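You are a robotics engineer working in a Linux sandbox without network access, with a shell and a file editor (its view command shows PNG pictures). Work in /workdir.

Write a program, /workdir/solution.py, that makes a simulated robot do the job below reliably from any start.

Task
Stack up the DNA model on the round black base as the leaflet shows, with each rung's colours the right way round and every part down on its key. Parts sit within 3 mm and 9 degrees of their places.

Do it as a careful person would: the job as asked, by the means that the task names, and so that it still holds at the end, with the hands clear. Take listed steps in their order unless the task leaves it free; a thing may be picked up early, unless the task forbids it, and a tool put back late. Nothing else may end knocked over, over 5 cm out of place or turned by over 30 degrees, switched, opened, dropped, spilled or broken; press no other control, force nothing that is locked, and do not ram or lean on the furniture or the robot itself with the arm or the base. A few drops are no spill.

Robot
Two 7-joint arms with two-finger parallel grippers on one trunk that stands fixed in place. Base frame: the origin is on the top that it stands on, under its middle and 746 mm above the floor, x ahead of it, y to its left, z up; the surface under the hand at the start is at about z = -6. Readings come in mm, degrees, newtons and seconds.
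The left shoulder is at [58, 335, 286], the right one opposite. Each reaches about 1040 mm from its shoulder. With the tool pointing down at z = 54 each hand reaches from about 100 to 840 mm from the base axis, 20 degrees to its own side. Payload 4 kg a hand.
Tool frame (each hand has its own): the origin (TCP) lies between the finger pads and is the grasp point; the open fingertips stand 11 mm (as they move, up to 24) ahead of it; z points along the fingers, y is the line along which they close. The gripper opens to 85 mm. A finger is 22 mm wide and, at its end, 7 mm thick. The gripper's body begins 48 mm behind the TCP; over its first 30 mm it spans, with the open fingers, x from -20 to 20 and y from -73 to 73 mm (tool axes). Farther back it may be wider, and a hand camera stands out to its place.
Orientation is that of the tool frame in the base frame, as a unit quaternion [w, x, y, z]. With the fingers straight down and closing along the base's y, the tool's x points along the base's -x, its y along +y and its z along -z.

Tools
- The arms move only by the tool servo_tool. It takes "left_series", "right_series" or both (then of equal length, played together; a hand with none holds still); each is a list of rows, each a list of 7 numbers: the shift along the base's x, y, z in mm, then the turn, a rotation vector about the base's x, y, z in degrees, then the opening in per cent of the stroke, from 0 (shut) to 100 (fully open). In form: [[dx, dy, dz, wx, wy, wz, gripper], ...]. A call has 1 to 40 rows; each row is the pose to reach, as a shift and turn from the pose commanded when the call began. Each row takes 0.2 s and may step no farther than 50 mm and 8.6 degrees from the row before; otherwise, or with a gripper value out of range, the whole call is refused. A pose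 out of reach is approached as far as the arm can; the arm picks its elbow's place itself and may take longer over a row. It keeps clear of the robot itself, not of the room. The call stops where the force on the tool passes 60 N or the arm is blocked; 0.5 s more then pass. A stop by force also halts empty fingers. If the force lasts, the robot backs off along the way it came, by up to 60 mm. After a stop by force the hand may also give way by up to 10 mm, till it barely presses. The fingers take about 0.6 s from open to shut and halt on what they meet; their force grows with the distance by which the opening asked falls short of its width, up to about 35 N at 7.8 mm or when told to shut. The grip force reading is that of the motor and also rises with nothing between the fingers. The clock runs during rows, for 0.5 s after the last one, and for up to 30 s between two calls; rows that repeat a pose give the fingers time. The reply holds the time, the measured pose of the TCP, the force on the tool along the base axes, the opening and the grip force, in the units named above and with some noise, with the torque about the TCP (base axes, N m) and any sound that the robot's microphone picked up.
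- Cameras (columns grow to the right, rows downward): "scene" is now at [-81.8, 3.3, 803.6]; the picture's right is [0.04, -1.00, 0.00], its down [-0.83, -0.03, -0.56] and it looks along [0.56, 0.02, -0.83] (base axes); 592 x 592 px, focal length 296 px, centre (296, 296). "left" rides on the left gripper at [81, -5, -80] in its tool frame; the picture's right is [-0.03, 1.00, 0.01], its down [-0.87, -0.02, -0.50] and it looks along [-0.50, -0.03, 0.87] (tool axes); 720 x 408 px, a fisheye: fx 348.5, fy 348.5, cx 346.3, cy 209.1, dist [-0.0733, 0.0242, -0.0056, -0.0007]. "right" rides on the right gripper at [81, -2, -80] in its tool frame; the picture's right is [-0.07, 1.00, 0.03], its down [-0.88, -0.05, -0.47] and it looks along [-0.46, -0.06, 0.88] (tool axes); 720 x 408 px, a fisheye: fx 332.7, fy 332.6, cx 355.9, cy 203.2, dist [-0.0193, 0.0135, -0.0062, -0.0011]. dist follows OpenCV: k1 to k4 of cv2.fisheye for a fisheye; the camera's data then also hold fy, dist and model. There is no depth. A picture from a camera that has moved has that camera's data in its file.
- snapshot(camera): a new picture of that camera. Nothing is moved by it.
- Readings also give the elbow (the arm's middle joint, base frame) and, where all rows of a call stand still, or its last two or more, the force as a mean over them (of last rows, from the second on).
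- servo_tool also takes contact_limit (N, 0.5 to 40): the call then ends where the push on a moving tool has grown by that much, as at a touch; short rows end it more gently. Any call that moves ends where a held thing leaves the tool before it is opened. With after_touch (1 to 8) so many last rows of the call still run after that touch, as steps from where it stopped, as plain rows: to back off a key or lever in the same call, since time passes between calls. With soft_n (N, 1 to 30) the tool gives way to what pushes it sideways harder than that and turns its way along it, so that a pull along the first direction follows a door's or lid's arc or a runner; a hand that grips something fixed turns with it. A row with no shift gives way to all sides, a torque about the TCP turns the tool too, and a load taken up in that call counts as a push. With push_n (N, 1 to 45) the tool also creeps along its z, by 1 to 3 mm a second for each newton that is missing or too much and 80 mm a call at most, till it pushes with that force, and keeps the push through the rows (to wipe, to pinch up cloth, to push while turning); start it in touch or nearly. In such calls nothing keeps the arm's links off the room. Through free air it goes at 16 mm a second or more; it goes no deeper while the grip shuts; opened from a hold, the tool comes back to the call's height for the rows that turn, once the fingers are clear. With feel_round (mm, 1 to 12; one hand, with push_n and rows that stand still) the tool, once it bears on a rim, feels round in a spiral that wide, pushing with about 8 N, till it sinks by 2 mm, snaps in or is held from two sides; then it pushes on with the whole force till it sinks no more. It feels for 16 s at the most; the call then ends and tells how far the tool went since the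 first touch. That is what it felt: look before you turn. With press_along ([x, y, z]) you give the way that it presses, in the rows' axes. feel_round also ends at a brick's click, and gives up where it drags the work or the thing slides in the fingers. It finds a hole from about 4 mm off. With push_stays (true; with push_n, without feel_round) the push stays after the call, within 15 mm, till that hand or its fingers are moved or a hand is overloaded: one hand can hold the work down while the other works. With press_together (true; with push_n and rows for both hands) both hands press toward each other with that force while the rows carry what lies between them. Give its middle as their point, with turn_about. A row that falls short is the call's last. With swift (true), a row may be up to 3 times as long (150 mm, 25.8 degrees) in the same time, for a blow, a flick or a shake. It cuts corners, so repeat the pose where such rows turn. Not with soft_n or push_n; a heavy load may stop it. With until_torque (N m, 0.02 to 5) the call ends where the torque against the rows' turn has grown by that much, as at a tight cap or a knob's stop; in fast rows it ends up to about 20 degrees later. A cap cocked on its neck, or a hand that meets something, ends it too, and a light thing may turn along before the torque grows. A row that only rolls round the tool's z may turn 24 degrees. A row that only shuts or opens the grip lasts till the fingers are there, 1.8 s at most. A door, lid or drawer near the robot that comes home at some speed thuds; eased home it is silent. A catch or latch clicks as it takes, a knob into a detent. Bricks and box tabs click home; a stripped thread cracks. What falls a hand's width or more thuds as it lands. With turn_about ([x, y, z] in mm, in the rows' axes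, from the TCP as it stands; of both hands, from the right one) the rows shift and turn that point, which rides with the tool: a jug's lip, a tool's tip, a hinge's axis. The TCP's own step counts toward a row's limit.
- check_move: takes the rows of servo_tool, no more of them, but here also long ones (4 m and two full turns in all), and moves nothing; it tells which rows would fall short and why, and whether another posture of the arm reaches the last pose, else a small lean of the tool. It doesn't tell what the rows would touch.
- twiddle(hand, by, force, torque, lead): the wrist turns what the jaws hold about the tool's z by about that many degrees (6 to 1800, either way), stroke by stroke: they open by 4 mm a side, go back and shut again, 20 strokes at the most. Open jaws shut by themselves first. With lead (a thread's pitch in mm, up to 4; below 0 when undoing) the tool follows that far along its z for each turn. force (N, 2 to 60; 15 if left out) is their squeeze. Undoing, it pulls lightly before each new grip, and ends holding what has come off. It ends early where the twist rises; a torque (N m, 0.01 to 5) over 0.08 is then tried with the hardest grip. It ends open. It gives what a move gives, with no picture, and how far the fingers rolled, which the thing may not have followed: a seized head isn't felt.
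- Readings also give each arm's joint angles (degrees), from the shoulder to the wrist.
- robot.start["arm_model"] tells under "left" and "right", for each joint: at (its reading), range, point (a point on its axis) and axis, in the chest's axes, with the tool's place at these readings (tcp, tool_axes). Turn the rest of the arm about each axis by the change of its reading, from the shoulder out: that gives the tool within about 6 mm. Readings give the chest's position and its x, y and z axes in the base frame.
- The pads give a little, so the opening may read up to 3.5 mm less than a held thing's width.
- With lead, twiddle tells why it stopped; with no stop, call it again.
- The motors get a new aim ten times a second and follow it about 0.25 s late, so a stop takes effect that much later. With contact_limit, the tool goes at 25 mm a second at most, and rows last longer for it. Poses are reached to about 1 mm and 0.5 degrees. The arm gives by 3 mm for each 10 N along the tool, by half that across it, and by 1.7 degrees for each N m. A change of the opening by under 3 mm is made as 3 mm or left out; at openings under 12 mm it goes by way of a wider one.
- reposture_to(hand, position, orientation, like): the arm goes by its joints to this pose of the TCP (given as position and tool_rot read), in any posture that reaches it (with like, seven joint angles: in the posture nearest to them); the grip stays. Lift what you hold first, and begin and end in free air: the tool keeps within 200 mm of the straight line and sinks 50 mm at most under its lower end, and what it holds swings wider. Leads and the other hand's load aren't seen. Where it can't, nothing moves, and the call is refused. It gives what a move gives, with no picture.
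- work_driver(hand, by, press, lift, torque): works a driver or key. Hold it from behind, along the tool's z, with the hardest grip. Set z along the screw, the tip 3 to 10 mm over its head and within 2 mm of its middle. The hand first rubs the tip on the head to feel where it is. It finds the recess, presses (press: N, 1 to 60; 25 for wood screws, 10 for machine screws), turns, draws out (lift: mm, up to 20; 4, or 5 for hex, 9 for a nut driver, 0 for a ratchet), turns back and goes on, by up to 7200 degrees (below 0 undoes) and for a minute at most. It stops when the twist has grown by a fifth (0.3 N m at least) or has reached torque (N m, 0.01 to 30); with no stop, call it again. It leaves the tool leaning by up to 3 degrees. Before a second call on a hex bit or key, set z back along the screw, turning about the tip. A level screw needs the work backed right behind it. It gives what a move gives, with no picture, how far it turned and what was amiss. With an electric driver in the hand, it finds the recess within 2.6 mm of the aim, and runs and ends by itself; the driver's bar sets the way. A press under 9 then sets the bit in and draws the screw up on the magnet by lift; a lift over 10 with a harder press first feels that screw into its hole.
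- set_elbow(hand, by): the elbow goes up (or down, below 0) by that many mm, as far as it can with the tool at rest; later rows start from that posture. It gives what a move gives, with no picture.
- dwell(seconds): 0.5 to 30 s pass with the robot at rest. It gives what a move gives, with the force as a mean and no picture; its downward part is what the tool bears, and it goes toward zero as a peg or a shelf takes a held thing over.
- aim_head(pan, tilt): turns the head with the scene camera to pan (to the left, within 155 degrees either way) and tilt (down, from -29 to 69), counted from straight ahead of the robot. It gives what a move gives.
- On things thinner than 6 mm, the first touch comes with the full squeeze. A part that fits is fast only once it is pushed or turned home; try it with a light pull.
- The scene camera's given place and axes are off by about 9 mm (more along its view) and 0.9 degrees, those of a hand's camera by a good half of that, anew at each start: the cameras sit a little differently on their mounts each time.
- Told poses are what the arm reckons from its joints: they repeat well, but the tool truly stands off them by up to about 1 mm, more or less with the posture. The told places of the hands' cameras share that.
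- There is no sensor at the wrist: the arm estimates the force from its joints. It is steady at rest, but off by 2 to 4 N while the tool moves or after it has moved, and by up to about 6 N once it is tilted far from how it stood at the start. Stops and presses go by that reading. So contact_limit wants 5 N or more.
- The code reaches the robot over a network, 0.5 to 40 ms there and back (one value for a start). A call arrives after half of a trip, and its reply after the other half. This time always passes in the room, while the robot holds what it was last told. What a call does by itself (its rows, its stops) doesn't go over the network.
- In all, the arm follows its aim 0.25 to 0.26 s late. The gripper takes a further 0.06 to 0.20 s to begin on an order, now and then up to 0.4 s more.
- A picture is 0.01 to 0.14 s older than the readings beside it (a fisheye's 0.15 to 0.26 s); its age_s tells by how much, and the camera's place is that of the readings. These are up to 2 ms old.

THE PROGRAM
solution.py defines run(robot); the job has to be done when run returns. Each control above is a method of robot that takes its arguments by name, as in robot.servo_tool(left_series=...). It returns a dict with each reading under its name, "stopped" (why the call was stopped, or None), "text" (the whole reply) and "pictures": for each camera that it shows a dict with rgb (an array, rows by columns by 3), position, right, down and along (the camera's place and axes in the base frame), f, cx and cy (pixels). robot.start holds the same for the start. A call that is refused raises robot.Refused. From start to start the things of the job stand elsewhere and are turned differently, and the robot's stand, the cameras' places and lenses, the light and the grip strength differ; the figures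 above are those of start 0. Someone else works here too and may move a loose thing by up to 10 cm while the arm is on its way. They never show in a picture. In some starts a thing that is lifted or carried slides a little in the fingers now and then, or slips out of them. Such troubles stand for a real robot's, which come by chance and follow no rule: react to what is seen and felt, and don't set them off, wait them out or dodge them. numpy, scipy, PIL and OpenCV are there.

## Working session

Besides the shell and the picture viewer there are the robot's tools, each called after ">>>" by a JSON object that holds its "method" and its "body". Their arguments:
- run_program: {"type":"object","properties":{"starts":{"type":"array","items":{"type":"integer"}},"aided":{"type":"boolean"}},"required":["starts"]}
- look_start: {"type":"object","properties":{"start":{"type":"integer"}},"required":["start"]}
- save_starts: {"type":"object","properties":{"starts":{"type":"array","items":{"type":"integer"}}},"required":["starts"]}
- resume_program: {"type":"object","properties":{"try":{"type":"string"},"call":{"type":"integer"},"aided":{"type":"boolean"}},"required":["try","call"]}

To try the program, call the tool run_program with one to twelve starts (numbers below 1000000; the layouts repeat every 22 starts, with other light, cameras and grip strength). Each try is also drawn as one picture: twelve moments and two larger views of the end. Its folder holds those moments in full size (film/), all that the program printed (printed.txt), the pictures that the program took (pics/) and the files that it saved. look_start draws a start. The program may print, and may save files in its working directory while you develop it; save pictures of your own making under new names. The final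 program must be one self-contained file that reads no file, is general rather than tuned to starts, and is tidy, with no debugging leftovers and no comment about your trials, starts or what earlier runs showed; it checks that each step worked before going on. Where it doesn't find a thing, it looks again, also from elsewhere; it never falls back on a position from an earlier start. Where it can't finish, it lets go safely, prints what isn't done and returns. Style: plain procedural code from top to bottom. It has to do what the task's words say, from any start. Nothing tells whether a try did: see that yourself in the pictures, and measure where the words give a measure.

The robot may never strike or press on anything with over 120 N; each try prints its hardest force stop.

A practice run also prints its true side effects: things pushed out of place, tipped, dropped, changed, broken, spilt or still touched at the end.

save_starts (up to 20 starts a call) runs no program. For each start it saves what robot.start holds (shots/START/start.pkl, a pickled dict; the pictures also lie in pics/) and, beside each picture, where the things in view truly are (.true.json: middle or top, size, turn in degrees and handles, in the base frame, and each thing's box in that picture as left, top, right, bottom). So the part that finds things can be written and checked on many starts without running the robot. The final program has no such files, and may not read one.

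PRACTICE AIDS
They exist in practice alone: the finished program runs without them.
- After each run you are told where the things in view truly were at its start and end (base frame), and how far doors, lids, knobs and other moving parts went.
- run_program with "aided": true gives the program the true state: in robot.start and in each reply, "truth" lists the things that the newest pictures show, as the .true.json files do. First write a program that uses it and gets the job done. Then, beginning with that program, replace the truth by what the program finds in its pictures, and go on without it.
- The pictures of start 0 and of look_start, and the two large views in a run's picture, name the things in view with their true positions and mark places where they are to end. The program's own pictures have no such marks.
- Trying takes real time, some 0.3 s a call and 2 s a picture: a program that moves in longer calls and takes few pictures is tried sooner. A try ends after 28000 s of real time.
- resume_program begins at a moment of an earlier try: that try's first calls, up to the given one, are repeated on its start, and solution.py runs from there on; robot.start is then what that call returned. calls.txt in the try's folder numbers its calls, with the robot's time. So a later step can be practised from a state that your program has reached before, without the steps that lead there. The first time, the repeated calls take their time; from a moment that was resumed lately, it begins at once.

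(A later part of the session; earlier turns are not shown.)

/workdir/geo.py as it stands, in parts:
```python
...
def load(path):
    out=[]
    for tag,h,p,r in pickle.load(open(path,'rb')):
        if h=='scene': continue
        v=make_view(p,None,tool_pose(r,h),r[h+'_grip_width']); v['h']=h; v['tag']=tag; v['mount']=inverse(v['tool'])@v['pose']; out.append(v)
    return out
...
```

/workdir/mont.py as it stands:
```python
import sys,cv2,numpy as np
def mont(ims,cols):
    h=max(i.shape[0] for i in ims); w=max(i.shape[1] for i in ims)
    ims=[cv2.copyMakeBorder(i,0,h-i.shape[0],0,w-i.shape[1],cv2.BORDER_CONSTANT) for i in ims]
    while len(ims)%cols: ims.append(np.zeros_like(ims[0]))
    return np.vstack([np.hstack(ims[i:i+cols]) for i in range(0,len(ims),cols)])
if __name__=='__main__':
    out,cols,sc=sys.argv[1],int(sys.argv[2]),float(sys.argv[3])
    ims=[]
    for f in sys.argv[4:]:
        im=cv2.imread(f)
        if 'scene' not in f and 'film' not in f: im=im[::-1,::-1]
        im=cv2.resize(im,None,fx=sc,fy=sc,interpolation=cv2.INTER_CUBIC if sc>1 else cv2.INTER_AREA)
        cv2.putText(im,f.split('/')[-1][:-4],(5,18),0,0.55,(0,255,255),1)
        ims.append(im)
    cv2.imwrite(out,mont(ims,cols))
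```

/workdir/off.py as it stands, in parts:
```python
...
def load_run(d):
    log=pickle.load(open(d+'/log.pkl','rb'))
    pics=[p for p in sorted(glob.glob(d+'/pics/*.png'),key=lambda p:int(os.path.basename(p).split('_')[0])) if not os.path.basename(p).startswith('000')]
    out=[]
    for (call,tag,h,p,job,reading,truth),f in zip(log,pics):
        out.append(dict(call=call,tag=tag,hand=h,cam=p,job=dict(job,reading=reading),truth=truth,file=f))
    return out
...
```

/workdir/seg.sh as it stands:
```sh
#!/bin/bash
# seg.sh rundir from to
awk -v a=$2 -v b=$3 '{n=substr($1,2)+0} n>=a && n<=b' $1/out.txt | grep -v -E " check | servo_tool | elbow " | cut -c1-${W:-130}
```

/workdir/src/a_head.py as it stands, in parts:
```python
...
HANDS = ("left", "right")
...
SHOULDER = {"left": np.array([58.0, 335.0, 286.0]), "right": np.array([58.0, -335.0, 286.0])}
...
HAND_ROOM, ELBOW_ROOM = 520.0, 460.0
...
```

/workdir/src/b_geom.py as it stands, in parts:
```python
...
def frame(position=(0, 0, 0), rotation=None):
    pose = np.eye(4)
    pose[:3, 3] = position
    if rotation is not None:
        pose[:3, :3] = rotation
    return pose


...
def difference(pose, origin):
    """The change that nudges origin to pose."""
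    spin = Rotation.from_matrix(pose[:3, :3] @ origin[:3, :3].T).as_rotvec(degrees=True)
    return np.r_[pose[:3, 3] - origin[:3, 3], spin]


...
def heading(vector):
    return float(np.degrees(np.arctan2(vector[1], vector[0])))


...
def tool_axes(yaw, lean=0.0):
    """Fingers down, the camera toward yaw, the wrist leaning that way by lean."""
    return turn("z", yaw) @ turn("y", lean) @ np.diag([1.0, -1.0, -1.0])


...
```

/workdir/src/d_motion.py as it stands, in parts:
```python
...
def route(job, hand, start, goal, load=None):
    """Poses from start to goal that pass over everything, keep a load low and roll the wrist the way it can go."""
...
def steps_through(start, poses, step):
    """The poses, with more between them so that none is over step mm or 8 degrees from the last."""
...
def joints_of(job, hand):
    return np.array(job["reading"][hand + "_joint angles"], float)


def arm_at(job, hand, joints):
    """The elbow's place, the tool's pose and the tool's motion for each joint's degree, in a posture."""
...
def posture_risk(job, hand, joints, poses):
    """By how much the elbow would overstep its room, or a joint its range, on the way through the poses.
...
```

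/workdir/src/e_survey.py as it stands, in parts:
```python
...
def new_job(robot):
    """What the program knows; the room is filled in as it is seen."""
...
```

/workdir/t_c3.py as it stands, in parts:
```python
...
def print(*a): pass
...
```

>>> {"method": "run_program", "body": {"starts": [0,9,3,12], "aided": true}}

```text
start 0: the program ran to its end; ended at 838 s after 440 calls; force stops 0; side effects: none; picture: runs/018_start0/film.png
truly, at the start (base frame, mm): green and red rung middle [318.0, -273.0, 12.0], turned -9.0 degrees; helix spacer middle [186.0, -123.0, 9.0], turned 35.0 degrees; yellow and blue rung middle [313.0, -142.0, 12.0], turned 6.0 degrees; helix spacer middle [223.0, -305.0, 9.0], turned 51.0 degrees; yellow and blue rung middle [271.0, 281.0, 12.0], turned 179.0 degrees; helix spacer middle [211.0, -252.0, 9.0], turned 9.0 degrees; green and red rung middle [282.0, 161.0, 12.0], turned 12.0 degrees; helix spacer middle [208.0, -342.0, 9.0], turned 24.0 degrees; green and red rung middle [324.0, -357.0, 12.0], turned 157.0 degrees; helix spacer middle [187.0, 339.0, 9.0], turned -157.0 degrees; yellow and blue rung middle [305.0, -200.0, 12.0], turned 1.0 degrees; helix spacer middle [154.0, 283.0, 9.0], turned -165.0 degrees; green and red rung middle [280.0, 228.0, 12.0], turned 176.0 degrees; helix spacer middle [176.0, 227.0, 9.0], turned -92.0 degrees; yellow and blue rung middle [318.0, 395.0, 11.0], turned -106.0 degrees; helix leaflet middle [561.0, 148.0, 126.0], turned -99.0 degrees
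truly, at the end (base frame, mm): green and red rung middle [318.0, -273.0, 12.0], turned -9.0 degrees; yellow and blue rung middle [393.0, 103.0, 4.0], turned -15.0 degrees; helix spacer middle [223.0, -305.0, 9.0], turned 51.0 degrees; yellow and blue rung middle [266.0, -1.0, 53.0], turned -78.0 degrees; helix spacer middle [211.0, -252.0, 9.0], turned 9.0 degrees; green and red rung middle [266.0, -2.0, 33.0], turned -113.0 degrees; helix spacer middle [208.0, -342.0, 9.0], turned 24.0 degrees; green and red rung middle [324.0, -357.0, 12.0], turned 157.0 degrees; helix spacer middle [187.0, 339.0, 9.0], turned -157.0 degrees; yellow and blue rung middle [305.0, -200.0, 12.0], turned 1.0 degrees; helix spacer middle [154.0, 283.0, 9.0], turned -165.0 degrees; green and red rung middle [280.0, 228.0, 12.0], turned 176.0 degrees; helix spacer middle [265.0, -1.0, 60.0], turned -42.0 degrees; yellow and blue rung middle [318.0, 395.0, 11.0], turned -106.0 degrees
@440 Not done: the robot refused a move (end of test). The model has 4 of its 15 parts.

start 9: the program ran to its end; ended at 812 s after 414 calls; force stops 0; side effects: none; picture: runs/018_start9/film.png
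truly, at the start (base frame, mm): green and red rung middle [272.0, -124.0, 12.0], turned -174.0 degrees; helix spacer middle [120.0, -168.0, 1.0], turned -75.0 degrees; yellow and blue rung middle [279.0, 237.0, 12.0], turned -23.0 degrees; helix spacer middle [167.0, 352.0, 10.0], turned 140.0 degrees; yellow and blue rung middle [252.0, -44.0, 12.0], turned -29.0 degrees; helix spacer middle [183.0, 312.0, 10.0], turned -100.0 degrees; green and red rung middle [287.0, -194.0, 12.0], turned 2.0 degrees; helix spacer middle [193.0, 242.0, 10.0], turned 3.0 degrees; green and red rung middle [300.0, 360.0, 12.0], turned -2.0 degrees; helix spacer middle [228.0, 496.0, 1.0], turned 36.0 degrees; yellow and blue rung middle [303.0, 284.0, 12.0], turned -14.0 degrees; helix spacer middle [183.0, -63.0, 10.0], turned -110.0 degrees; green and red rung middle [293.0, 424.0, 12.0], turned -7.0 degrees; helix spacer middle [270.0, 17.0, 10.0], turned 58.0 degrees; yellow and blue rung middle [369.0, 488.0, 3.0], turned 174.0 degrees; helix leaflet middle [578.0, 80.0, 126.0], turned -109.0 degrees
truly, at the end (base frame, mm): green and red rung middle [391.0, -227.0, 3.0], turned 0.0 degrees; helix spacer middle [120.0, -168.0, 1.0], turned -75.0 degrees; yellow and blue rung middle [440.0, 374.0, 3.0], turned -90.0 degrees; helix spacer middle [167.0, 352.0, 10.0], turned 140.0 degrees; yellow and blue rung middle [238.0, 124.0, 52.0], turned -72.0 degrees; helix spacer middle [183.0, 312.0, 10.0], turned -100.0 degrees; green and red rung middle [238.0, 123.0, 33.0], turned -108.0 degrees; helix spacer middle [238.0, 123.0, 59.0], turned 144.0 degrees; green and red rung middle [300.0, 360.0, 12.0], turned -2.0 degrees; helix spacer middle [228.0, 496.0, 1.0], turned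 36.0 degrees; yellow and blue rung middle [303.0, 284.0, 12.0], turned -14.0 degrees; helix spacer middle [238.0, 123.0, 40.0], turned -72.0 degrees; green and red rung middle [293.0, 424.0, 12.0], turned -7.0 degrees; helix spacer middle [465.0, 473.0, 1.0], turned -90.0 degrees; yellow and blue rung middle [369.0, 488.0, 3.0], turned 174.0 degrees
@412 Not done: the robot refused a move (end of test). The model has 4 of its 15 parts.

start 3: the program ran to its end; ended at 1225 s after 639 calls; force stops 0; side effects: none; picture: runs/018_start3/film.png
truly, at the start (base frame, mm): green and red rung middle [309.0, -109.0, 16.0], turned -177.0 degrees; helix spacer middle [215.0, 10.0, 14.0], turned -10.0 degrees; yellow and blue rung middle [278.0, 267.0, 16.0], turned -12.0 degrees; helix spacer middle [204.0, -69.0, 14.0], turned -150.0 degrees; yellow and blue rung middle [319.0, -42.0, 16.0], turned 10.0 degrees; helix spacer middle [210.0, -180.0, 14.0], turned -60.0 degrees; green and red rung middle [290.0, 321.0, 16.0], turned -5.0 degrees; helix spacer middle [257.0, -237.0, 6.0], turned 79.0 degrees; green and red rung middle [352.0, -246.0, 8.0], turned 173.0 degrees; helix spacer middle [386.0, 274.0, 6.0], turned 161.0 degrees; yellow and blue rung middle [275.0, 396.0, 16.0], turned 151.0 degrees; helix spacer middle [184.0, 502.0, 6.0], turned 14.0 degrees; green and red rung middle [312.0, 17.0, 16.0], turned -178.0 degrees; helix spacer middle [205.0, 319.0, 14.0], turned 125.0 degrees; yellow and blue rung middle [388.0, 464.0, 13.0], turned -179.0 degrees; right helix board middle [266.0, -89.0, 2.0], turned -87.0 degrees
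truly, at the end (base frame, mm): green and red rung middle [416.0, 337.0, 8.0], turned 90.0 degrees; helix spacer middle [236.0, 137.0, 65.0], turned -46.0 degrees; yellow and blue rung middle [208.0, 274.0, 16.0], turned -12.0 degrees; helix spacer middle [237.0, 137.0, 46.0], turned -81.0 degrees; yellow and blue rung middle [236.0, 137.0, 58.0], turned -81.0 degrees; helix spacer middle [210.0, -180.0, 14.0], turned -60.0 degrees; green and red rung middle [290.0, 321.0, 16.0], turned -5.0 degrees; helix spacer middle [257.0, -237.0, 6.0], turned 79.0 degrees; green and red rung middle [352.0, -246.0, 8.0], turned 173.0 degrees; helix spacer middle [386.0, 274.0, 6.0], turned 161.0 degrees; yellow and blue rung middle [275.0, 396.0, 16.0], turned 151.0 degrees; helix spacer middle [184.0, 502.0, 6.0], turned 14.0 degrees; green and red rung middle [236.0, 137.0, 38.0], turned -117.0 degrees; helix spacer middle [205.0, 319.0, 14.0], turned 125.0 degrees; yellow and blue rung middle [388.0, 464.0, 13.0], turned -179.0 degrees
@639 Not done: the robot refused a move (end of test). The model has 4 of its 15 parts.

start 12: the program ran to its end; ended at 713 s after 360 calls; force stops 0; side effects: none; picture: runs/018_start12/film.png
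truly, at the start (base frame, mm): green and red rung middle [251.0, -228.0, 17.0], turned -173.0 degrees; helix spacer middle [365.0, 157.0, 15.0], turned 70.0 degrees; yellow and blue rung middle [256.0, 168.0, 17.0], turned -19.0 degrees; helix spacer middle [412.0, -303.0, 7.0], turned -75.0 degrees; yellow and blue rung middle [249.0, -175.0, 17.0], turned 14.0 degrees; helix spacer middle [340.0, 296.0, 15.0], turned -119.0 degrees; green and red rung middle [243.0, -107.0, 17.0], turned 166.0 degrees; helix spacer middle [205.0, -357.0, 7.0], turned -110.0 degrees; green and red rung middle [279.0, -368.0, 13.0], turned 79.0 degrees; helix spacer middle [337.0, -311.0, 15.0], turned 67.0 degrees; yellow and blue rung middle [259.0, 227.0, 17.0], turned 166.0 degrees; helix spacer middle [428.0, 226.0, 7.0], turned -49.0 degrees; green and red rung middle [256.0, 276.0, 17.0], turned -17.0 degrees; helix spacer middle [334.0, -205.0, 15.0], turned 131.0 degrees; yellow and blue rung middle [358.0, 374.0, 16.0], turned -138.0 degrees; helix leaflet middle [626.0, -36.0, 132.0], turned -80.0 degrees
truly, at the end (base frame, mm): green and red rung middle [251.0, -228.0, 17.0], turned -173.0 degrees; helix spacer middle [365.0, 157.0, 15.0], turned 70.0 degrees; yellow and blue rung middle [296.0, 0.0, 57.0], turned -98.0 degrees; helix spacer middle [412.0, -303.0, 7.0], turned -75.0 degrees; yellow and blue rung middle [450.0, 119.0, 9.0], turned -3.0 degrees; helix spacer middle [296.0, 1.0, 45.0], turned 83.0 degrees; green and red rung middle [295.0, 1.0, 38.0], turned -133.0 degrees; helix spacer middle [205.0, -357.0, 7.0], turned -110.0 degrees; green and red rung middle [279.0, -368.0, 13.0], turned 79.0 degrees; helix spacer middle [295.0, 0.0, 64.0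], turned 117.0 degrees; yellow and blue rung middle [259.0, 227.0, 17.0], turned 166.0 degrees; helix spacer middle [428.0, 226.0, 7.0], turned -49.0 degrees; green and red rung middle [256.0, 276.0, 17.0], turned -17.0 degrees; helix spacer middle [467.0, 348.0, 7.0], turned 180.0 degrees; yellow and blue rung middle [358.0, 374.0, 16.0], turned -138.0 degrees
@360 Not done: the robot refused a move (end of test). The model has 4 of its 15 parts.
```

```bash
cd /workdir && for s in 0 9 3 12; do echo "== $s"; grep "survey\|LEVEL\|plan\|NOPLAN\|DROP\|FLIP\|TIP\|TAKEN\|MET\|UNSAFE\|lean\|LOST\|!\|servo_tool\|reposture_to\|laid" runs/018_start$s/out.txt | cut -c1-170; done
```

```text
== 0
@74    survey 0 15 False
@74 LEVEL 0 green 129.0
@83 FLIP True
@86 FLIP True [np.True_, np.True_]
@96   laid [-0.4 -0.6  5.8 -0.  -0.   0.3] [ 440. -352.   -6.]
@119    survey 0 15 [('green', [448.0, -355.0, 18.0], 147)]
@119 LEVEL 0 green 230.4
@128   plan right False False 33 lean 180 hand over
@138   MET [ 0.5 -0.1  0.8]
@139   TAKEN 6.8
@147   laid [ 0.7 -0.4 -0.6  0.1  0.1  0.1] [415. 348.  -6.]
@149 LEVEL 0 green 309.8
@167   plan left True False 18 lean 0 stack
@187 LEVEL 1 spacer 357.7
@196 FLIP True
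@199 FLIP True [np.True_, np.True_]
@209   laid [0.6 0.6 1.  0.  0.  0.1] [ 440. -352.   -6.]
@232    survey 0 14 [('spacer', [441.0, -351.0, 11.0], 180)]
@232 LEVEL 1 spacer 457.0
@241   plan right False False 1 lean 180 hand over
@251   MET [-0.2 -1.4  2.2]
@252   TAKEN 6.8
@260   laid [ 0.3 -0.1 -0.6 -0.3 -0.2  0. ] [440. 348.  -6.]
@262 LEVEL 1 spacer 534.9
@268   plan left True False 0 lean 0 stack
@286 LEVEL 2 blue 564.2
@292   plan left True False -7 lean 0 stack
@299 DROP blue True [390. 123.  86.]
@324    survey 0 13 False
@324 LEVEL 2 blue 628.1
@330   plan right True False 1 lean 0 stack
@348 LEVEL 3 spacer 662.4
@354   plan right True False 14 lean 6 stack
@361    servo_tool ['the right upper arm leant on something, up to 32 N', 'stopped in row 7 (right hand): the arm was blocked (upper arm on something outside); the comman
@361    ! right [-0.4  1.7  5.4 -0.1 -0.2  0.4] stopped in row 7 (right hand): the arm was blocked (upper arm on something outside); the commanded pose is now the measure
@361 DROP spacer False [ 415. -127.   94.]
@362    servo_tool ['the right upper arm leant on something, up to 9 N', 'heard: thud']
@385    survey 0 12 [('spacer', [412.0, -118.0, 8.0], 156)]
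@385 LEVEL 3 spacer 724.9
@391   plan left False False 27 lean 174 hand over
@401   MET [ 1.  -0.6  2.6]
@402   TAKEN 6.8
@410   laid [ 0.3 -0.  -0.2  0.1 -0.1 -0.1] [ 465. -352.   -6.]
@412 LEVEL 3 spacer 797.5
@418   plan right True False 1 lean 0 stack
@439 LEVEL 4 blue 832.3
== 9
@73    survey 0 15 False
@73 LEVEL 0 green 135.5
@82 FLIP True
@87 FLIP True [np.True_, np.True_]
@99   laid [ 0.3  0.4  5.2 -0.3  0.1  0. ] [ 390. -226.   -7.]
@125    survey 0 15 False
@125 LEVEL 0 green 256.2
@131   plan left True False 0 lean 0 stack
@151 LEVEL 1 spacer 295.2
@160 FLIP True
@165 FLIP True [np.True_, np.True_]
@177   laid [ 0.4 -0.1  2.6 -0.2  0.2  0.2] [ 390. -151.   -7.]
@200    survey 0 14 [('spacer', [389.0, -158.0, 6.0], 157)]
@200 LEVEL 1 spacer 401.6
@218   plan right False False 14 lean 180 hand over
@230   MET [0.4 0.6 4.1]
@231   TAKEN 6.8
@239   laid [-0.3  0.1 -0.4  0.   0.   0.2] [465. 474.  -7.]
@241 LEVEL 1 spacer 503.1
@247   plan left True False 2 lean 0 stack
@265 LEVEL 2 blue 535.7
@272   plan right True False -15 lean 0 stack
@279 DROP blue True [390.  49. 133.]
@310    survey 0 13 [('blue', [365.0, 103.0, 13.0], 150)]
@310 LEVEL 2 blue 627.7
@317   plan left False False 31 lean 180 hand over
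@333   laid [ 0.   0.4  4.6  0.4 -0.4 -0. ] [440. 374.  -7.]
@360    survey 0 13 False
@360 LEVEL 2 blue 725.4
@366   plan right True False 1 lean 0 stack
@384 LEVEL 3 spacer 756.2
@390   plan right True False 1 lean 6 stack
@396 NODROP
@411 LEVEL 4 blue 806.2
== 3
@76    survey 0 15 False
@76 LEVEL 0 green 137.5
@85 FLIP True
@90 FLIP True [np.True_, np.True_]
@102   laid [ 0.3  0.1  6.   0.2 -0.  -0.1] [ 465. -213.   -3.]
@131    survey 0 15 [('green', [475.0, -215.0, 17.0], 149)]
@131 LEVEL 0 green 258.0
@138   plan right False False 28 lean 180 hand over
@148   MET [ 0.8 -0.5  2.9]
@149   TAKEN 7.1
@157   laid [ 0.1 -0.   0.2 -0.  -0.3  0.1] [415. 337.  -3.]
@159 LEVEL 0 green 334.7
@166   plan right True False -8 lean 0 stack
@184 LEVEL 1 spacer 371.6
@195 FLIP True
@198 FLIP True [np.True_, np.True_]
@208   laid [-0.1 -0.5  2.7  0.3 -0.1  0.2] [415. 212.  -3.]
@235    survey 0 14 [('spacer', [409.0, 205.0, 14.0], 168)]
@235 LEVEL 1 spacer 479.0
@241   plan right False False 110 lean 0 lay
@247   laid [ 0.4  0.4  7.4  0.   0.2 -0.1] [415. 187.  -3.]
@249 LEVEL 1 spacer 508.5
@255   plan right True False 1 lean 0 stack
@273 LEVEL 2 blue 541.0
@299    survey 0 13 [('spacer', [416.0, 186.0, 15.0], 180)]
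@317    survey 1 13 [('spacer', [416.0, 186.0, 15.0], 180)]
@317 LEVEL 2 blue 609.2
@321    reposture_to ['the right upper arm leant on something, up to 24 N', 'stopped (right hand): the arm was blocked; the commanded pose is now the measured one']
@327   plan left True False 0 lean 0 stack
@334 DROP blue True [390. 137.  87.]
@367    survey 0 13 [('blue', [385.0, 160.0, 19.0], 151), ('spacer', [416.0, 187.0, 14.0], 180)]
@381    reposture_to ['the right upper arm leant on something, up to 39 N', 'stopped (right hand): the arm was blocked; the commanded pose is now the measured one']
@382    servo_tool ['the right upper arm leant on something, up to 7 N']
@384    servo_tool ['the right upper arm leant on something, up to 9 N']
@386    servo_tool ['the right upper arm leant on something, up to 10 N']
@388    servo_tool ['the right upper arm leant on something, up to 11 N']
@389    survey 1 13 [('blue', [385.0, 160.0, 19.0], 151), ('spacer', [416.0, 187.0, 14.0], 180)]
@389 LEVEL 2 blue 751.3
@391    servo_tool ['the right upper arm leant on something, up to 10 N']
@393    servo_tool ['the right upper arm leant on something, up to 12 N']
@395   plan left False False 32 lean 180 hand over
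@396    servo_tool ['the right upper arm leant on something, up to 13 N']
@397    servo_tool ['the right upper arm leant on something, up to 10 N']
@398    servo_tool ['the right upper arm leant on something, up to 9 N']
@399    servo_tool ['the right upper arm leant on something, up to 11 N']
@400    servo_tool ['the right upper arm leant on something, up to 10 N']
@401    servo_tool ['the right upper arm leant on something, up to 22 N']
@402    reposture_to ['the right upper arm leant on something, up to 16 N']
@406    UNSAFE right 48
@413   laid [ 0.2 -0.4  5.2 -0.2  0.1  0. ] [390. 137.  -3.]
@438    survey 0 13 [('spacer', [408.0, 194.0, 14.0], 156)]
@438 LEVEL 2 blue 840.3
@446   plan right True False -4 lean 0 stack
@479   laid [-0.2 -1.4  9.1 -0.  -0.1  0.2] [240. -13.   5.]
@482   laid [ 0.2 -0.2  8.6 -0.  -0.   0.1] [390. 137.  -3.]
@507    survey 0 13 [('spacer', [409.0, 194.0, 13.0], 155)]
@525    survey 1 14 [('spacer', [409.0, 194.0, 13.0], 155)]
@525 LEVEL 2 blue 976.5
@531   plan right False False 1 lean 180 hand over
@541   MET [ 0.3 -0.1  2.4]
@542   TAKEN 6.9
@550   laid [ 0.2 -0.4  0.1  0.2 -0.   0.1] [390. 112.  -3.]
@552 LEVEL 2 blue 1054.0
@558   plan left True False -4 lean 0 stack
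@576 LEVEL 3 spacer 1087.6
@582   plan left False False 24 lean 174 hand over
@594   MET [-0.8 -0.1  3. ]
@595    servo_tool ['stopped in row 1 (right hand): the held thing left the tool; the commanded pose is now the measured one']
@595    ! right [ 0.8 -0.3 -0.5  0.   0.2  0.2] stopped in row 1 (right hand): the held thing left the tool; the commanded pose is now the measured one [2.2, 39.7, -5.0, 
@595   TAKEN 6.9
@605   laid [-0.4  0.2 -0.3  0.1 -0.  -0. ] [ 465. -213.   -3.]
@607 LEVEL 3 spacer 1166.2
@614   plan right True False 6 lean 0 stack
@623 NODROP
@638 LEVEL 4 blue 1218.9
== 12
@73    survey 0 15 False
@73 LEVEL 0 green 139.9
@82 FLIP True
@85 FLIP True [np.True_, np.True_]
@95   laid [-0.8 -0.7  7.3  0.1 -0.1  0.4] [465. 348.   0.]
@119    survey 0 15 [('green', [468.0, 347.0, 21.0], 178)]
@119 LEVEL 0 green 242.3
@126   plan left False False 2 lean 180 hand over
@136   MET [0.2 0.2 0.5]
@137   TAKEN 6.6
@145   laid [ 0.  -0.2  0.6 -0.   0.1 -0.4] [ 440. -352.    0.]
@147 LEVEL 0 green 321.9
@153   plan right True False 0 lean 0 stack
@173 LEVEL 1 spacer 357.0
@182 FLIP True
@185 FLIP True [np.True_, np.True_]
@195   laid [-0.3  0.  -0.4 -0.2 -0.2  0.2] [465. 348.   0.]
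@218    survey 0 15 [('spacer', [462.0, 338.0, 15.0], 151)]
@218 LEVEL 1 spacer 451.0
@224   plan right False False 2 lean 180 hand over
@234   MET [ 0.4  0.4 -0.3]
@235   TAKEN 6.6
@243   laid [-0.3 -0.1 -1.1  0.1  0.2  0. ] [465. 348.   0.]
@245 LEVEL 1 spacer 526.6
@251   plan left True False 0 lean 0 stack
@271 LEVEL 2 blue 564.9
@277   plan left True False 0 lean 0 stack
@284 DROP blue True [440. 123.  94.]
@308    survey 0 13 False
@308 LEVEL 2 blue 629.5
@314   plan right True False 0 lean 0 stack
@332 LEVEL 3 spacer 661.9
@338   plan right True False 2 lean 0 stack
@344 NODROP
@359 LEVEL 4 blue 707.4
```

```bash
cd /workdir && ./seg.sh runs/018_start3 270 325 | cut -c1-260; echo ...; ./seg.sh runs/018_start3 365 415 | cut -c1-260; echo; grep -c reposture runs/018_start3/out.txt; head -30 runs/018_start3/out.txt | cut -c1-260
```

```text
@273   sits [ 0.15  0.98  1.51 -0.12  0.04 -2.06] 0.51 0.85
@273 LEVEL 2 blue 541.0
@278   loose blue right [277.1 262.6   2.3] 165.9 tilt 24.1 0.2
@282   inspect right [-0.02  0.18 -0.04  0.11] 0.91
@282   sits [ 1.99  4.37 10.16  4.2  -1.41 -1.87] 0.88 0.25
@282   sits [ 0.3   0.55  0.79 -0.2   0.14 -1.72] 0.47 0.89
@299    survey 0 13 [('spacer', [416.0, 186.0, 15.0], 180)]
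@317    survey 1 13 [('spacer', [416.0, 186.0, 15.0], 180)]
@317 LEVEL 2 blue 609.2
@319    reposture right [  3.   8. -13. 129.  -2.  55. -14.] [114.9, -333.1, 703.1] -> [ 77.  15.  76. 131. -18.  59.  12.] [95.9,
@321    reposture_to ['the right upper arm leant on something, up to 24 N', 'stopped (right hand): the arm was blocked; the comman
@321    reposture right [143. -20. 109.  50.  29.  97. -14.] [179.0, -403.0, 683.0] -> [129. -16.  99.  51.  25.  95. -12.] [138.9
...
@365    reposture right [110.  -0.  90. 135. -20.  40.  80.] [70.3, -323.0, 706.9] -> [111.   6.  96. 135. -29.  44.  90.] [54.0, 
@367    survey 0 13 [('blue', [385.0, 160.0, 19.0], 151), ('spacer', [416.0, 187.0, 14.0], 180)]
@369    reposture right [ 48.  24.  88.  51. -41. 102.  23.] [186.9, -208.9, 669.0] -> [ 5. 10.  2. 58. -1. 87.  1.] [137.0, -328.
@379    reposture right [  7.   7.  -9. 129.  -2.  55. -14.] [114.0, -328.9, 702.9] -> [ 80.  17.  80. 131. -19.  60.  14.] [94.0,
@381    reposture_to ['the right upper arm leant on something, up to 39 N', 'stopped (right hand): the arm was blocked; the comman
@381    reposture right [142. -21. 108.  50.  29.  97. -14.] [181.1, -406.1, 681.9] -> [132. -17. 100.  51.  26.  96. -12.] [147.0
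@389    survey 1 13 [('blue', [385.0, 160.0, 19.0], 151), ('spacer', [416.0, 187.0, 14.0], 180)]
@389 LEVEL 2 blue 751.3
@394   loose blue left [385.5 160.1  17.9] -169.6 tilt 150.4 0.87
@395   plan left False False 32 lean 180 hand over
@397   grip [ 0.4  0.1  0.6 -0.1 -0.2 -0.2] None
@400    risk right 187 [235. 271. 293. 300. 291. 265. 220. 133.  93.  64.  40.  20.]
@402    reposture_to ['the right upper arm leant on something, up to 16 N']
@402    reposture right [131. -17. 100.  51.  26.  96. -12.] [147.2, -410.0, 690.1] -> [158.  -9. 153.  50.   3.  93.   2.] [124.0
@402    risk right 33 [ 57.  87. 126. 180. 230.  14.  18.  31.  43.  57.  70.  84.]
@404    reposture right [158.  -9. 153.  50.   2.  93.   2.] [124.0, -336.8, 702.0] -> [158.  -9. 153.  50.   2.  93.   2.] [124.0
@404    risk right 33 [ 57.  86. 125. 178. 229.  14.  18.  30.  43.  56.  70.  84.]
@406    reposture right [158.  -9. 153.  50.   3.  93.   1.] [125.1, -337.1, 701.8] -> [153.  -9. 145.  50.   5.  93.   0.] [126.2
@406    UNSAFE right 48
@407    reposture left [  0.  16.  10. 106.  -3.  59.  11.] [173.9, 335.0, 691.1] -> [ -7.  16.   1. 106.  -0.  59.   8.] [173.1, 
@408    reposture right [153.  -9. 145.  50.   5.  93.   0.] [125.0, -345.2, 702.0] -> [ -4.  16.   1. 106.   0.  58.  41.] [172.1
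@408    risk right 8 [ 27.  48.  71.  97. 128. -10. -19. -18. -17. -17.]
@410    reposture right [ -4.  16.   1. 106.   0.  58.  41.] [172.1, -343.0, 691.1] -> [ 14.  16.  24. 107.  -7.  59.  49.] [175.2
@413   laid [ 0.2 -0.4  5.2 -0.2  0.1  0. ] [390. 137.  -3.]

61
@26    mount left [   4.62    1.16  -11.13    0.04    0.57   -0.38  236.06  137.33   -2.3  -116.76] 0.9961 0.37
@29    touch True -0.06 0.0
@31    reposture left [ 31.  14.  50.  51. -18.  95.  11.] [157.0, 280.9, 692.1] -> [-0. 10.  1. 58. -1. 87.  1.] [135.0, 336.0, 700.1] 0.9 None
@49    mount right [   1.95   -1.21   -0.48    0.07   -0.32    0.19  236.22  137.24   -3.06 -116.85] 0.9979 0.43
@52    touch True 0.54 0.0
@54    sheet [473. 178.   4.] 0.9 [('green', 0.38), ('yellow', 0.55), ('blue', 0.56), ('red', 0.3), ('red', 0.36), ('yellow', 0.55), ('green', 0.37), ('blue', 0.39)]
@62    reposture right [ 14.   2.  -9. 133. -20.  40.  77.] [74.9, -331.9, 706.1] -> [108.   1.  89. 135. -23.  42.  83.] [66.1, -309.9, 706.0] 4.6 None
@62    risk right 56 [ 91.  61.  34.  21.  14.  10.   8.   7.   6.   8. -19. -19. -18. -18.]
@64    reposture right [108.   1.  89. 135. -23.  42.  83.] [66.1, -309.9, 706.0] -> [110.   5.  94. 135. -28.  44.  89.] [57.1, -287.1, 705.0] 3.5 None
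@68    reposture right [ 48.  24.  89.  51. -42. 102.  23.] [188.1, -208.0, 668.1] -> [ 5. 10.  1. 58. -1. 87.  1.] [136.3, -329.1, 700.0] 1.1 None
@76    survey 0 15 False
@76 LEVEL 0 green 137.5
@80   loose green left [ 309.4 -108.6    5.8] -177.1 tilt 0.4 0.86
@82   grip [ 0.   0.2 -0.1  0.1  0.  -0.3] None
@85 FLIP True
@85    risk right 10 [ 30.  52.  78. 111. 153.  -8. -19. -18. -17. -17.]
@87    reposture right [ 5. 10.  1. 58. -1. 87.  1.] [136.3, -329.1, 700.0] -> [20. 10. 23. 58. -7. 87.  5.] [135.1, -308.0, 699.0] 3.2 None
@89    reposture left [ -1.  16.   9. 106.  -3.  59.  11.] [174.1, 336.9, 691.0] -> [ -8.  37.  -1. 118. -83.  93.  66.] [309.9, 372.0, 622.1] 1.2 None
@90    reposture right [ 13.  16.  22. 106.  -7.  59.  48.] [175.8, -309.8, 690.0] -> [ -6.  36.  -1. 119. -86.  91. 102.] [309.1, -360.0, 624.0] 1.1 None
@90 FLIP True [np.True_, np.True_]
@96    reposture left [-14.  38.   1. 117. -77.  97.  66.] [307.9, 396.9, 618.9] -> [ -6.  16.   2. 106.  -1.  59.   9.] [174.1, 346.9, 691.0] 2.1 None
@97    reposture right [ -3.  36.  -2. 119. -88.  90. 102.] [309.1, -348.8, 624.8] -> [ -4.  16.   1. 106.  -0.  59.  41.] [173.1, -343.1, 691.1] 1.2 None
@98    risk right 9 [ 34.  59.  85. 113. 141.  -9. -19. -18. -17. -17.]
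@100    reposture right [ -4.  16.   1. 106.  -0.  59.  42.] [173.1, -343.1, 691.1] -> [ 14.  16.  24. 107.  -8.  59.  49.] [177.2, -308.0, 690.1] 1.0 None
@102   laid [ 0.3  0.1  6.   0.2 -0.  -0.1] [ 465. -213.   -3.]
@108   inspect right [ 0.24  0.04 -0.01  0.05] 0.96
@108   sits [-0.35 -1.29  2.43 -4.43  0.68 -0.26] 0.91 0.13
@116    risk right 13 [  6.   3.  14.  27.  41.  56.  71.   7.  20.  58.  23.  34.  46.  60.  75.  98. 137. 176.]
@118    reposture right [ 19.  -2.  22. 136. -20.  46. 102.] [53.1, -338.9, 706.1] -> [ 19.  -2.  22. 136. -20.  46. 102.] [53.1, -338.9, 706.1] 22.8 None
@118    risk right 13 [  6.   3.  14.  27.  41.  56.  70.   8.  21.  58.  23.  34.  46.  59.  74.  98. 137. 176.]
```

```bash
cd /workdir && ./seg.sh runs/018_start9 310 335 | cut -c1-260; echo ...; ./seg.sh runs/018_start3 235 250 | cut -c1-260; echo ...; ./seg.sh runs/018_start3 438 485 | cut -c1-200
```

```text
@310    survey 0 13 [('blue', [365.0, 103.0, 13.0], 150)]
@310 LEVEL 2 blue 627.7
@316   loose blue left [367.  102.2  12.7] -15.1 tilt 150.0 0.77
@317   plan left False False 31 lean 180 hand over
@319   grip [-0.1 -0.4 -0.3 -0.2 -0.2 -0.1] None
@321    risk left 22 [30. 39. 47. 55. 14.  7.  1. -6.]
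@323    reposture left [-101.  -40. -148.  108.   12.   47.  -48.] [95.9, 61.1, 607.9] -> [ -83.  -55. -114.  108.  -24.   51.  -1
@324    risk right 11 [ 31.  54.  80. 113. 155.  -7. -19. -18. -17. -17.]
@326    reposture right [ 3. 10.  2. 58. -1. 87.  1.] [137.2, -331.0, 700.0] -> [18. 10. 23. 58. -7. 87.  5.] [137.0, -311.2, 699.
@327    reposture left [-147.  -25. -122.  105.  -23.   64.   34.] [202.8, 220.0, 666.0] -> [-147.  -25. -122.  105.  -23.   64.  
@327    reposture left [-147.  -25. -122.  105.  -23.   64.   34.] [202.8, 220.0, 666.0] -> [-147.  -25. -122.  105.  -23.   64.  
@328    reposture right [ 11.  16.  22. 107.  -7.  58.  50.] [179.0, -313.1, 689.2] -> [ -5.  16.   1. 106.  -0.  58.  42.] [175.0
@328    risk right 9 [ 29.  50.  74. 100. 131.  -9. -19. -18. -17. -17.]
@330    reposture right [ -5.  16.   1. 106.  -0.  58.  42.] [175.0, -345.9, 689.8] -> [ 12.  16.  23. 107.  -7.  58.  50.] [180.1
@333   laid [ 0.   0.4  4.6  0.4 -0.4 -0. ] [440. 374.  -7.]
...
@235    survey 0 14 [('spacer', [409.0, 205.0, 14.0], 168)]
@235 LEVEL 1 spacer 479.0
@240   loose spacer right [413.4 208.7   5.7] -44.7 tilt 30.9 0.95
@241   plan right False False 110 lean 0 lay
@243   grip [ 0.5  0.1  0.  -0.1 -0.2  0. ] None
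@247   laid [ 0.4  0.4  7.4  0.   0.2 -0.1] [415. 187.  -3.]
@249 LEVEL 1 spacer 508.5
...
@438    survey 0 13 [('spacer', [408.0, 194.0, 14.0], 156)]
@438 LEVEL 2 blue 840.3
@439    risk right 47 [ 49.  51.  55.  58.  63.  68.  74.  79.  85.  91. -19. -19. -18. -14.  -5.]
@441    reposture right [109.   6. 122. 137. -26.  51. 115.] [58.1, -280.0, 704.1] -> [ 97.  10. 113. 137. -30.  54. 122.] [64.1, 
@445   loose blue right [390.5 136.4   8.5] 134.5 tilt 2.5 0.71
@446   plan right True False -4 lean 0 stack
@448   grip [-0.3  0.3 -0.6 -0.2  0.2  0.1] None
@455   hand [-0.29 -0.26  0.68 -0.44] 0.49 24.8
@455   base [ 0.15 -0.33  0.05 -0.01] 0.88
@455   top spacer [0.38 0.1  0.24 0.03] 0.68
@459   hand [-0.01  0.51 -0.08  0.82] 0.53 24.8
@459   lower (0, 0, 4) False True 10.7 off 0.9 0.1
@463   hand [ 0.18 -0.46  0.33 -0.81] 0.48 24.8
@463   lower (-1.2, 0, 5) False True 10.8 off 0.4 -0.2
@467   hand [0.05 0.   0.11 0.01] 0.49 24.8
@467   lower (1.2, 0, 5) False True 10.6 off -1.2 0.1
@471   hand [-0.23  0.47  0.55  0.84] 0.5 24.8
@471   lower (0, 1.2, 7) False True 10.8 off -1.3 0.7
@475   hand [ 0.06 -0.06  0.21 -0.14] 0.47 24.8
@475   lower (0, -1.2, 7) False True 10.8 off -0.3 1.0
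@476   NOT IN
@479   laid [-0.2 -1.4  9.1 -0.  -0.1  0.2] [240. -13.   5.]
@482   laid [ 0.2 -0.2  8.6 -0.  -0.   0.1] [390. 137.  -3.]
```

```bash
cd /workdir && cat > t_r.py <<'EOF'
from off import *
import off
np.set_printoptions(suppress=True,linewidth=200,precision=1)
class R: pass
R.start=pickle.load(open('shots/3/start.pkl','rb'))
L=load_run('runs/018_start3'); e=[e for e in L if e['call']<=317][-1]; job=dict(e['job'],robot=R); hand='right'
print(e['call'],e['hand'],job['aim'][hand][:3,3],joints_of(job,hand),job['alcove'])
place = SHOULDER[hand] + (500, 0, 280)
place[1] = np.clip(place[1], job["alcove"] - ELBOW_ROOM + 30, job["alcove"] + ELBOW_ROOM - 30)
goal = frame(place, tool_axes(heading(place - SHOULDER[hand]), -25))
poses=route(job,hand,job['aim'][hand],goal)
for q in (joints_of(job,hand),np.array([77,15,76,131,-18,59,12.])):
    print('risk',posture_risk(job,hand,q,poses))
    P=[job['aim'][hand]]+steps_through(job['aim'][hand],poses,30)
    for a,b in zip(P,P[1:]):
        el,_,J=arm_at(job,hand,q); print(a[:3,3],q,el,np.linalg.svd(J*np.r_[.001,.001,.001,[np.pi/180]*3][:,None]*180/np.pi)[1][-1].round(3)); c=difference(b,a); q=q+np.linalg.pinv(arm_at(job,hand,q+np.linalg.pinv(J)@c/2)[2])@c
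EOF
python3 t_r.py; sed -n 315,324p runs/018_start3/calls.txt | cut -c1-300; grep -c "survey 1" runs/01[2346]*/out.txt | grep -v ":0"
```

```text
317 right [ 254.3 -262.4  171.5] [  2.8   7.7 -12.7 129.4  -1.9  54.8 -14.1] 137.23636054761727
risk 1.9007338397840954
[ 254.3 -262.4  171.5] [  2.8   7.7 -12.7 129.4  -1.9  54.8 -14.1] [ 115.2 -332.9  703.1] 0.186
[ 272.2 -264.2  194.7] [  2.1   5.3 -12.2 125.8  -1.7  58.7 -12.8] [  97.5 -334.3  705. ] 0.194
[ 290.  -266.   217.9] [  1.4   3.4 -11.8 122.   -1.5  62.2 -11.7] [  83.7 -335.   706. ] 0.201
[ 307.9 -267.8  241.1] [  0.9   2.  -11.3 118.2  -1.3  65.3 -10.6] [  73.4 -335.4  706.5] 0.206
[ 325.8 -269.6  264.3] [  0.5   1.  -10.8 114.2  -1.   68.1  -9.6] [  66.2 -335.5  706.6] 0.21
[ 343.6 -271.4  287.5] [  0.1   0.4 -10.4 110.1  -0.8  70.6  -8.6] [  61.7 -335.6  706.7] 0.21
[ 361.5 -273.1  310.7] [ -0.2   0.1 -10.  106.   -0.6  73.   -7.7] [  59.5 -335.6  706.7] 0.208
[ 379.4 -274.9  333.9] [ -0.5   0.1  -9.6 101.7  -0.4  75.1  -6.9] [  59.5 -335.5  706.7] 0.205
[ 397.2 -276.7  357.1] [-0.7  0.3 -9.2 97.3 -0.1 77.  -6.1] [  61.3 -335.6  706.7] 0.2
[ 415.1 -278.5  380.3] [-0.9  0.8 -8.9 92.8  0.1 78.9 -5.4] [  64.9 -335.6  706.7] 0.194
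[ 432.9 -280.3  403.5] [-1.   1.5 -8.6 88.2  0.3 80.6 -4.6] [  70.2 -335.7  706.6] 0.188
[ 450.8 -282.1  426.8] [-1.1  2.5 -8.4 83.4  0.5 82.3 -4. ] [  77.  -335.9  706.3] 0.181
[ 468.7 -283.8  450. ] [-1.2  3.6 -8.2 78.4  0.7 84.  -3.3] [  85.4 -336.1  705.9] 0.172
[ 486.5 -285.6  473.2] [-1.2  5.  -8.  73.2  0.9 85.7 -2.7] [  95.4 -336.3  705.2] 0.163
[ 504.4 -287.4  496.4] [-1.2  6.5 -7.8 67.7  1.2 87.4 -2.1] [ 106.9 -336.5  704.1] 0.153
[ 522.3 -289.2  519.6] [-1.2  8.4 -7.6 61.9  1.5 89.3 -1.5] [ 120.2 -336.8  702.3] 0.142
[ 540.1 -291.   542.8] [-1.  10.5 -7.5 55.6  1.8 91.3 -1. ] [ 135.5 -336.9  699.8] 0.129
risk 44.38788860040705
[ 254.3 -262.4  171.5] [ 77.  15.  76. 131. -18.  59.  12.] [  95.8 -220.5  690.8] 0.079
[ 272.2 -264.2  194.7] [ 81.9  11.1  79.7 127.4 -13.9  61.3   7.4] [  82.7 -245.2  697.6] 0.064
[ 290.  -266.   217.9] [ 87.5   7.   83.3 123.6  -9.6  63.5   2.4] [  73.5 -272.9  702.8] 0.045
[ 307.9 -267.8  241.1] [ 94.5   1.7  86.6 119.8  -4.   65.5  -4.3] [  69.9 -310.5  706.3] 0.021
[ 325.8 -269.6  264.3] [ 88.2  -5.2  73.8 115.7   3.3  68.1 -13.9] [  68.9 -362.7  705.5] 0.054
[ 343.6 -271.4  287.5] [ 87.6  -6.8  72.  111.6   5.2  70.7 -15.2] [  67.9 -374.1  704.5] 0.061
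[ 361.5 -273.1  310.7] [ 87.3  -7.5  71.3 107.4   6.3  73.1 -15.3] [  67.4 -379.2  703.9] 0.064
[ 379.4 -274.9  333.9] [ 87.3  -7.5  71.5 103.1   6.7  75.2 -14.4] [  67.4 -379.4  703.9] 0.064
[ 397.2 -276.7  357.1] [ 87.7  -6.9  72.7  98.8   6.5  77.1 -12.7] [  68.  -375.2  704.4] 0.06
[ 415.1 -278.5  380.3] [ 88.4  -5.7  75.2  94.3   5.5  78.9 -10.1] [  69.1 -365.8  705.2] 0.051
[ 432.9 -280.3  403.5] [89.3 -3.3 79.5 89.7  3.  80.4 -6.1] [  70.4 -348.4  706.3] 0.037
[ 450.8 -282.1  426.8] [88.2  2.3 86.5 84.9 -4.  82.1  2.3] [  72.1 -307.1  706.1] 0.025
[ 468.7 -283.8  450. ] [79.5  5.9 83.6 79.9 -9.1 84.6  7.3] [  79.9 -283.1  703.8] 0.046
[ 486.5 -285.6  473.2] [ 72.2   9.   81.6  74.7 -13.6  87.1  11.2] [  92.3 -264.7  700.5] 0.062
[ 504.4 -287.4  496.4] [ 65.4  11.7  79.6  69.2 -17.9  89.7  14.1] [ 107.6 -251.6  696.8] 0.073
[ 522.3 -289.2  519.6] [ 58.7  14.1  77.7  63.4 -22.1  92.4  16.2] [ 125.2 -242.9  692.6] 0.08
[ 540.1 -291.   542.8] [ 52.   16.4  75.7  57.  -26.5  95.3  17.6] [ 144.8 -238.2  687.9] 0.081
315 607.2 s snapshot
316 609.2 s servo_tool
317 609.2 s snapshot
318 611.4 s servo_tool
319 616.1 s reposture_to
320 620.5 s servo_tool
321 622.6 s reposture_to
322 622.6 s check_move
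323 628.0 s servo_tool
324 628.0 s snapshot
runs/012_start15/out.txt:5
runs/014_start102/out.txt:6
runs/016_start203/out.txt:2
runs/016_start206/out.txt:2
runs/016_start207/out.txt:7
```

```bash
cd /workdir && cp -r src src_bak_018
cat > t_r.py <<'EOF'
from off import *
import off
np.set_printoptions(suppress=True,linewidth=200,precision=0)
class R: pass
for n in range(26):
    R.start=pickle.load(open('shots/%d/start.pkl'%n,'rb')); job=new_job(R)
    print(n,*[(joints_of(job,h),job['aim'][h][:3,3],round(R.start[h+'_elbow'][1])) for h in HANDS])
print(R.start['arm_model']['left']['range'])
EOF
python3 t_r.py | sed 's/array//g; s/\.//g; s/  */ /g'
```

```text
0 (([-25, 40, -62, 82, 36, 78, 142]), ([539, 259, 239]), 452) (([-17, 29, -52, 82, 23, 80, 145]), ([ 500, -214, 294]), -397)
1 (([131, -43, 68, 101, 40, 97, 115]), ([383, 255, 328]), 539) (([ 10, 22, -30, 80, 11, 80, 140]), ([ 447, -105, 316]), -310)
2 (([ 9, 24, -32, 84, 13, 76, 138]), ([449, 99, 285]), 309) (([-38, 26, -62, 96, 24, 73, 151]), ([ 456, -295, 266]), -446)
3 (([ 32, 19, 68, 99, -19, 74, -140]), ([422, 449, 283]), 260) (([ 36, 17, -8, 86, 2, 77, 135]), ([374, -41, 307]), -262)
4 (([ -4, 6, 30, 94, -3, 81, -145]), ([365, 510, 347]), 339) (([ 54, 26, 4, 72, -2, 81, 130]), ([372, 59, 306]), -183)
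5 (([ 31, 26, 61, 94, -23, 74, -146]), ([480, 403, 263]), 240) (([ 41, 20, -4, 88, 1, 72, 135]), ([375, -22, 278]), -241)
6 (([-32, 24, -59, 87, 21, 81, 152]), ([469, 275, 314]), 427) (([ 18, 23, -21, 78, 8, 81, 141]), ([451, -86, 319]), -286)
7 (([ 35, 18, 69, 102, -18, 72, -140]), ([413, 444, 274]), 259) (([ 46, 21, -0, 84, 0, 75, 134]), ([376, -4, 288]), -226)
8 (([-26, 27, -53, 93, 22, 72, 149]), ([476, 262, 258]), 419) (([-28, 31, -65, 84, 28, 83, 143]), ([ 487, -241, 305]), -435)
9 (([ -18, 11, 25, 88, -5, 82, -138]), ([372, 565, 343]), 361) (([ 47, 24, -1, 83, 1, 73, 132]), ([375, 22, 266]), -207)
10 (([ -0, 8, 26, 92, -4, 81, -153]), ([399, 470, 343]), 336) (([ 48, 25, 0, 88, -0, 67, 133]), ([376, 18, 233]), -200)
11 (([ 4, 4, 24, 95, -2, 81, -159]), ([389, 436, 345]), 334) (([ 51, 26, 0, 70, -0, 84, 129]), ([372, 56, 323]), -191)
12 (([ 30, 39, -9, 46, 6, 95, 144]), ([543, 15, 332]), 204) (([-131, -43, -69, 101, -40, 96, -117]), ([ 389, -379, 308]), -102)
13 (([ -0, 16, -33, 84, 9, 83, 147]), ([430, 161, 346]), 337) (([ -4, 19, -40, 90, 13, 75, 143]), ([ 432, -158, 294]), -347)
14 (([ -1, 23, 37, 95, -15, 68, -138]), ([446, 529, 241]), 340) (([ 45, 23, -2, 88, 1, 69, 133]), ([376, 2, 250]), -217)
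15 (([-128, -44, -75, 96, -42, 96, -127]), ([424, 339, 306]), 92) (([ 43, 19, -2, 84, 1, 77, 135]), ([376, -17, 300]), -239)
16 (([ 2, 25, 36, 79, -14, 81, -147]), ([505, 494, 303]), 330) (([ 41, 21, -5, 90, 2, 69, 134]), ([376, -20, 255]), -235)
17 (([ -14, 18, 26, 94, -9, 70, -138]), ([412, 562, 266]), 369) (([ 48, 22, -0, 73, 0, 85, 132]), ([375, 20, 337]), -217)
18 (([ 7, 24, -34, 87, 14, 73, 138]), ([447, 109, 272]), 317) (([-23, 29, -53, 92, 24, 71, 146]), ([ 485, -244, 246]), -417)
19 (([ -9, 16, 31, 90, -9, 76, -139]), ([413, 552, 301]), 356) (([ 47, 22, 0, 82, -0, 75, 133]), ([376, 11, 287]), -217)
20 (([ -11, 27, 30, 85, -14, 72, -138]), ([474, 570, 249]), 374) (([ 53, 28, 2, 79, -1, 72, 130]), ([371, 62, 250]), -173)
21 (([ -22, 23, 28, 85, -11, 75, -129]), ([410, 630, 277]), 399) (([ 46, 24, 0, 89, -0, 67, 134]), ([376, 1, 240]), -212)
22 (([-35, 25, -78, 93, 25, 82, 134]), ([410, 210, 320]), 438) (([-12, 20, -48, 94, 15, 73, 141]), ([ 426, -174, 281]), -366)
23 (([ 15, 22, 35, 81, -13, 80, -160]), ([514, 391, 309]), 293) (([ 26, 12, -15, 88, 3, 80, 139]), ([365, -89, 337]), -299)
24 (([ -3, 15, -34, 87, 8, 81, 149]), ([425, 175, 336]), 342) (([-10, 15, -41, 89, 10, 80, 148]), ([ 421, -186, 331]), -354)
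25 (([118, -31, 74, 104, 29, 86, 132]), ([371, 272, 324]), 510) (([ 37, 16, -8, 82, 2, 82, 135]), ([374, -40, 335]), -264)
[[-1750, 1750], [-1260, 1260], [-1750, 1750], [20, 1450], [-1750, 1750], [-1170, 1170], [-1750, 1750]]
```

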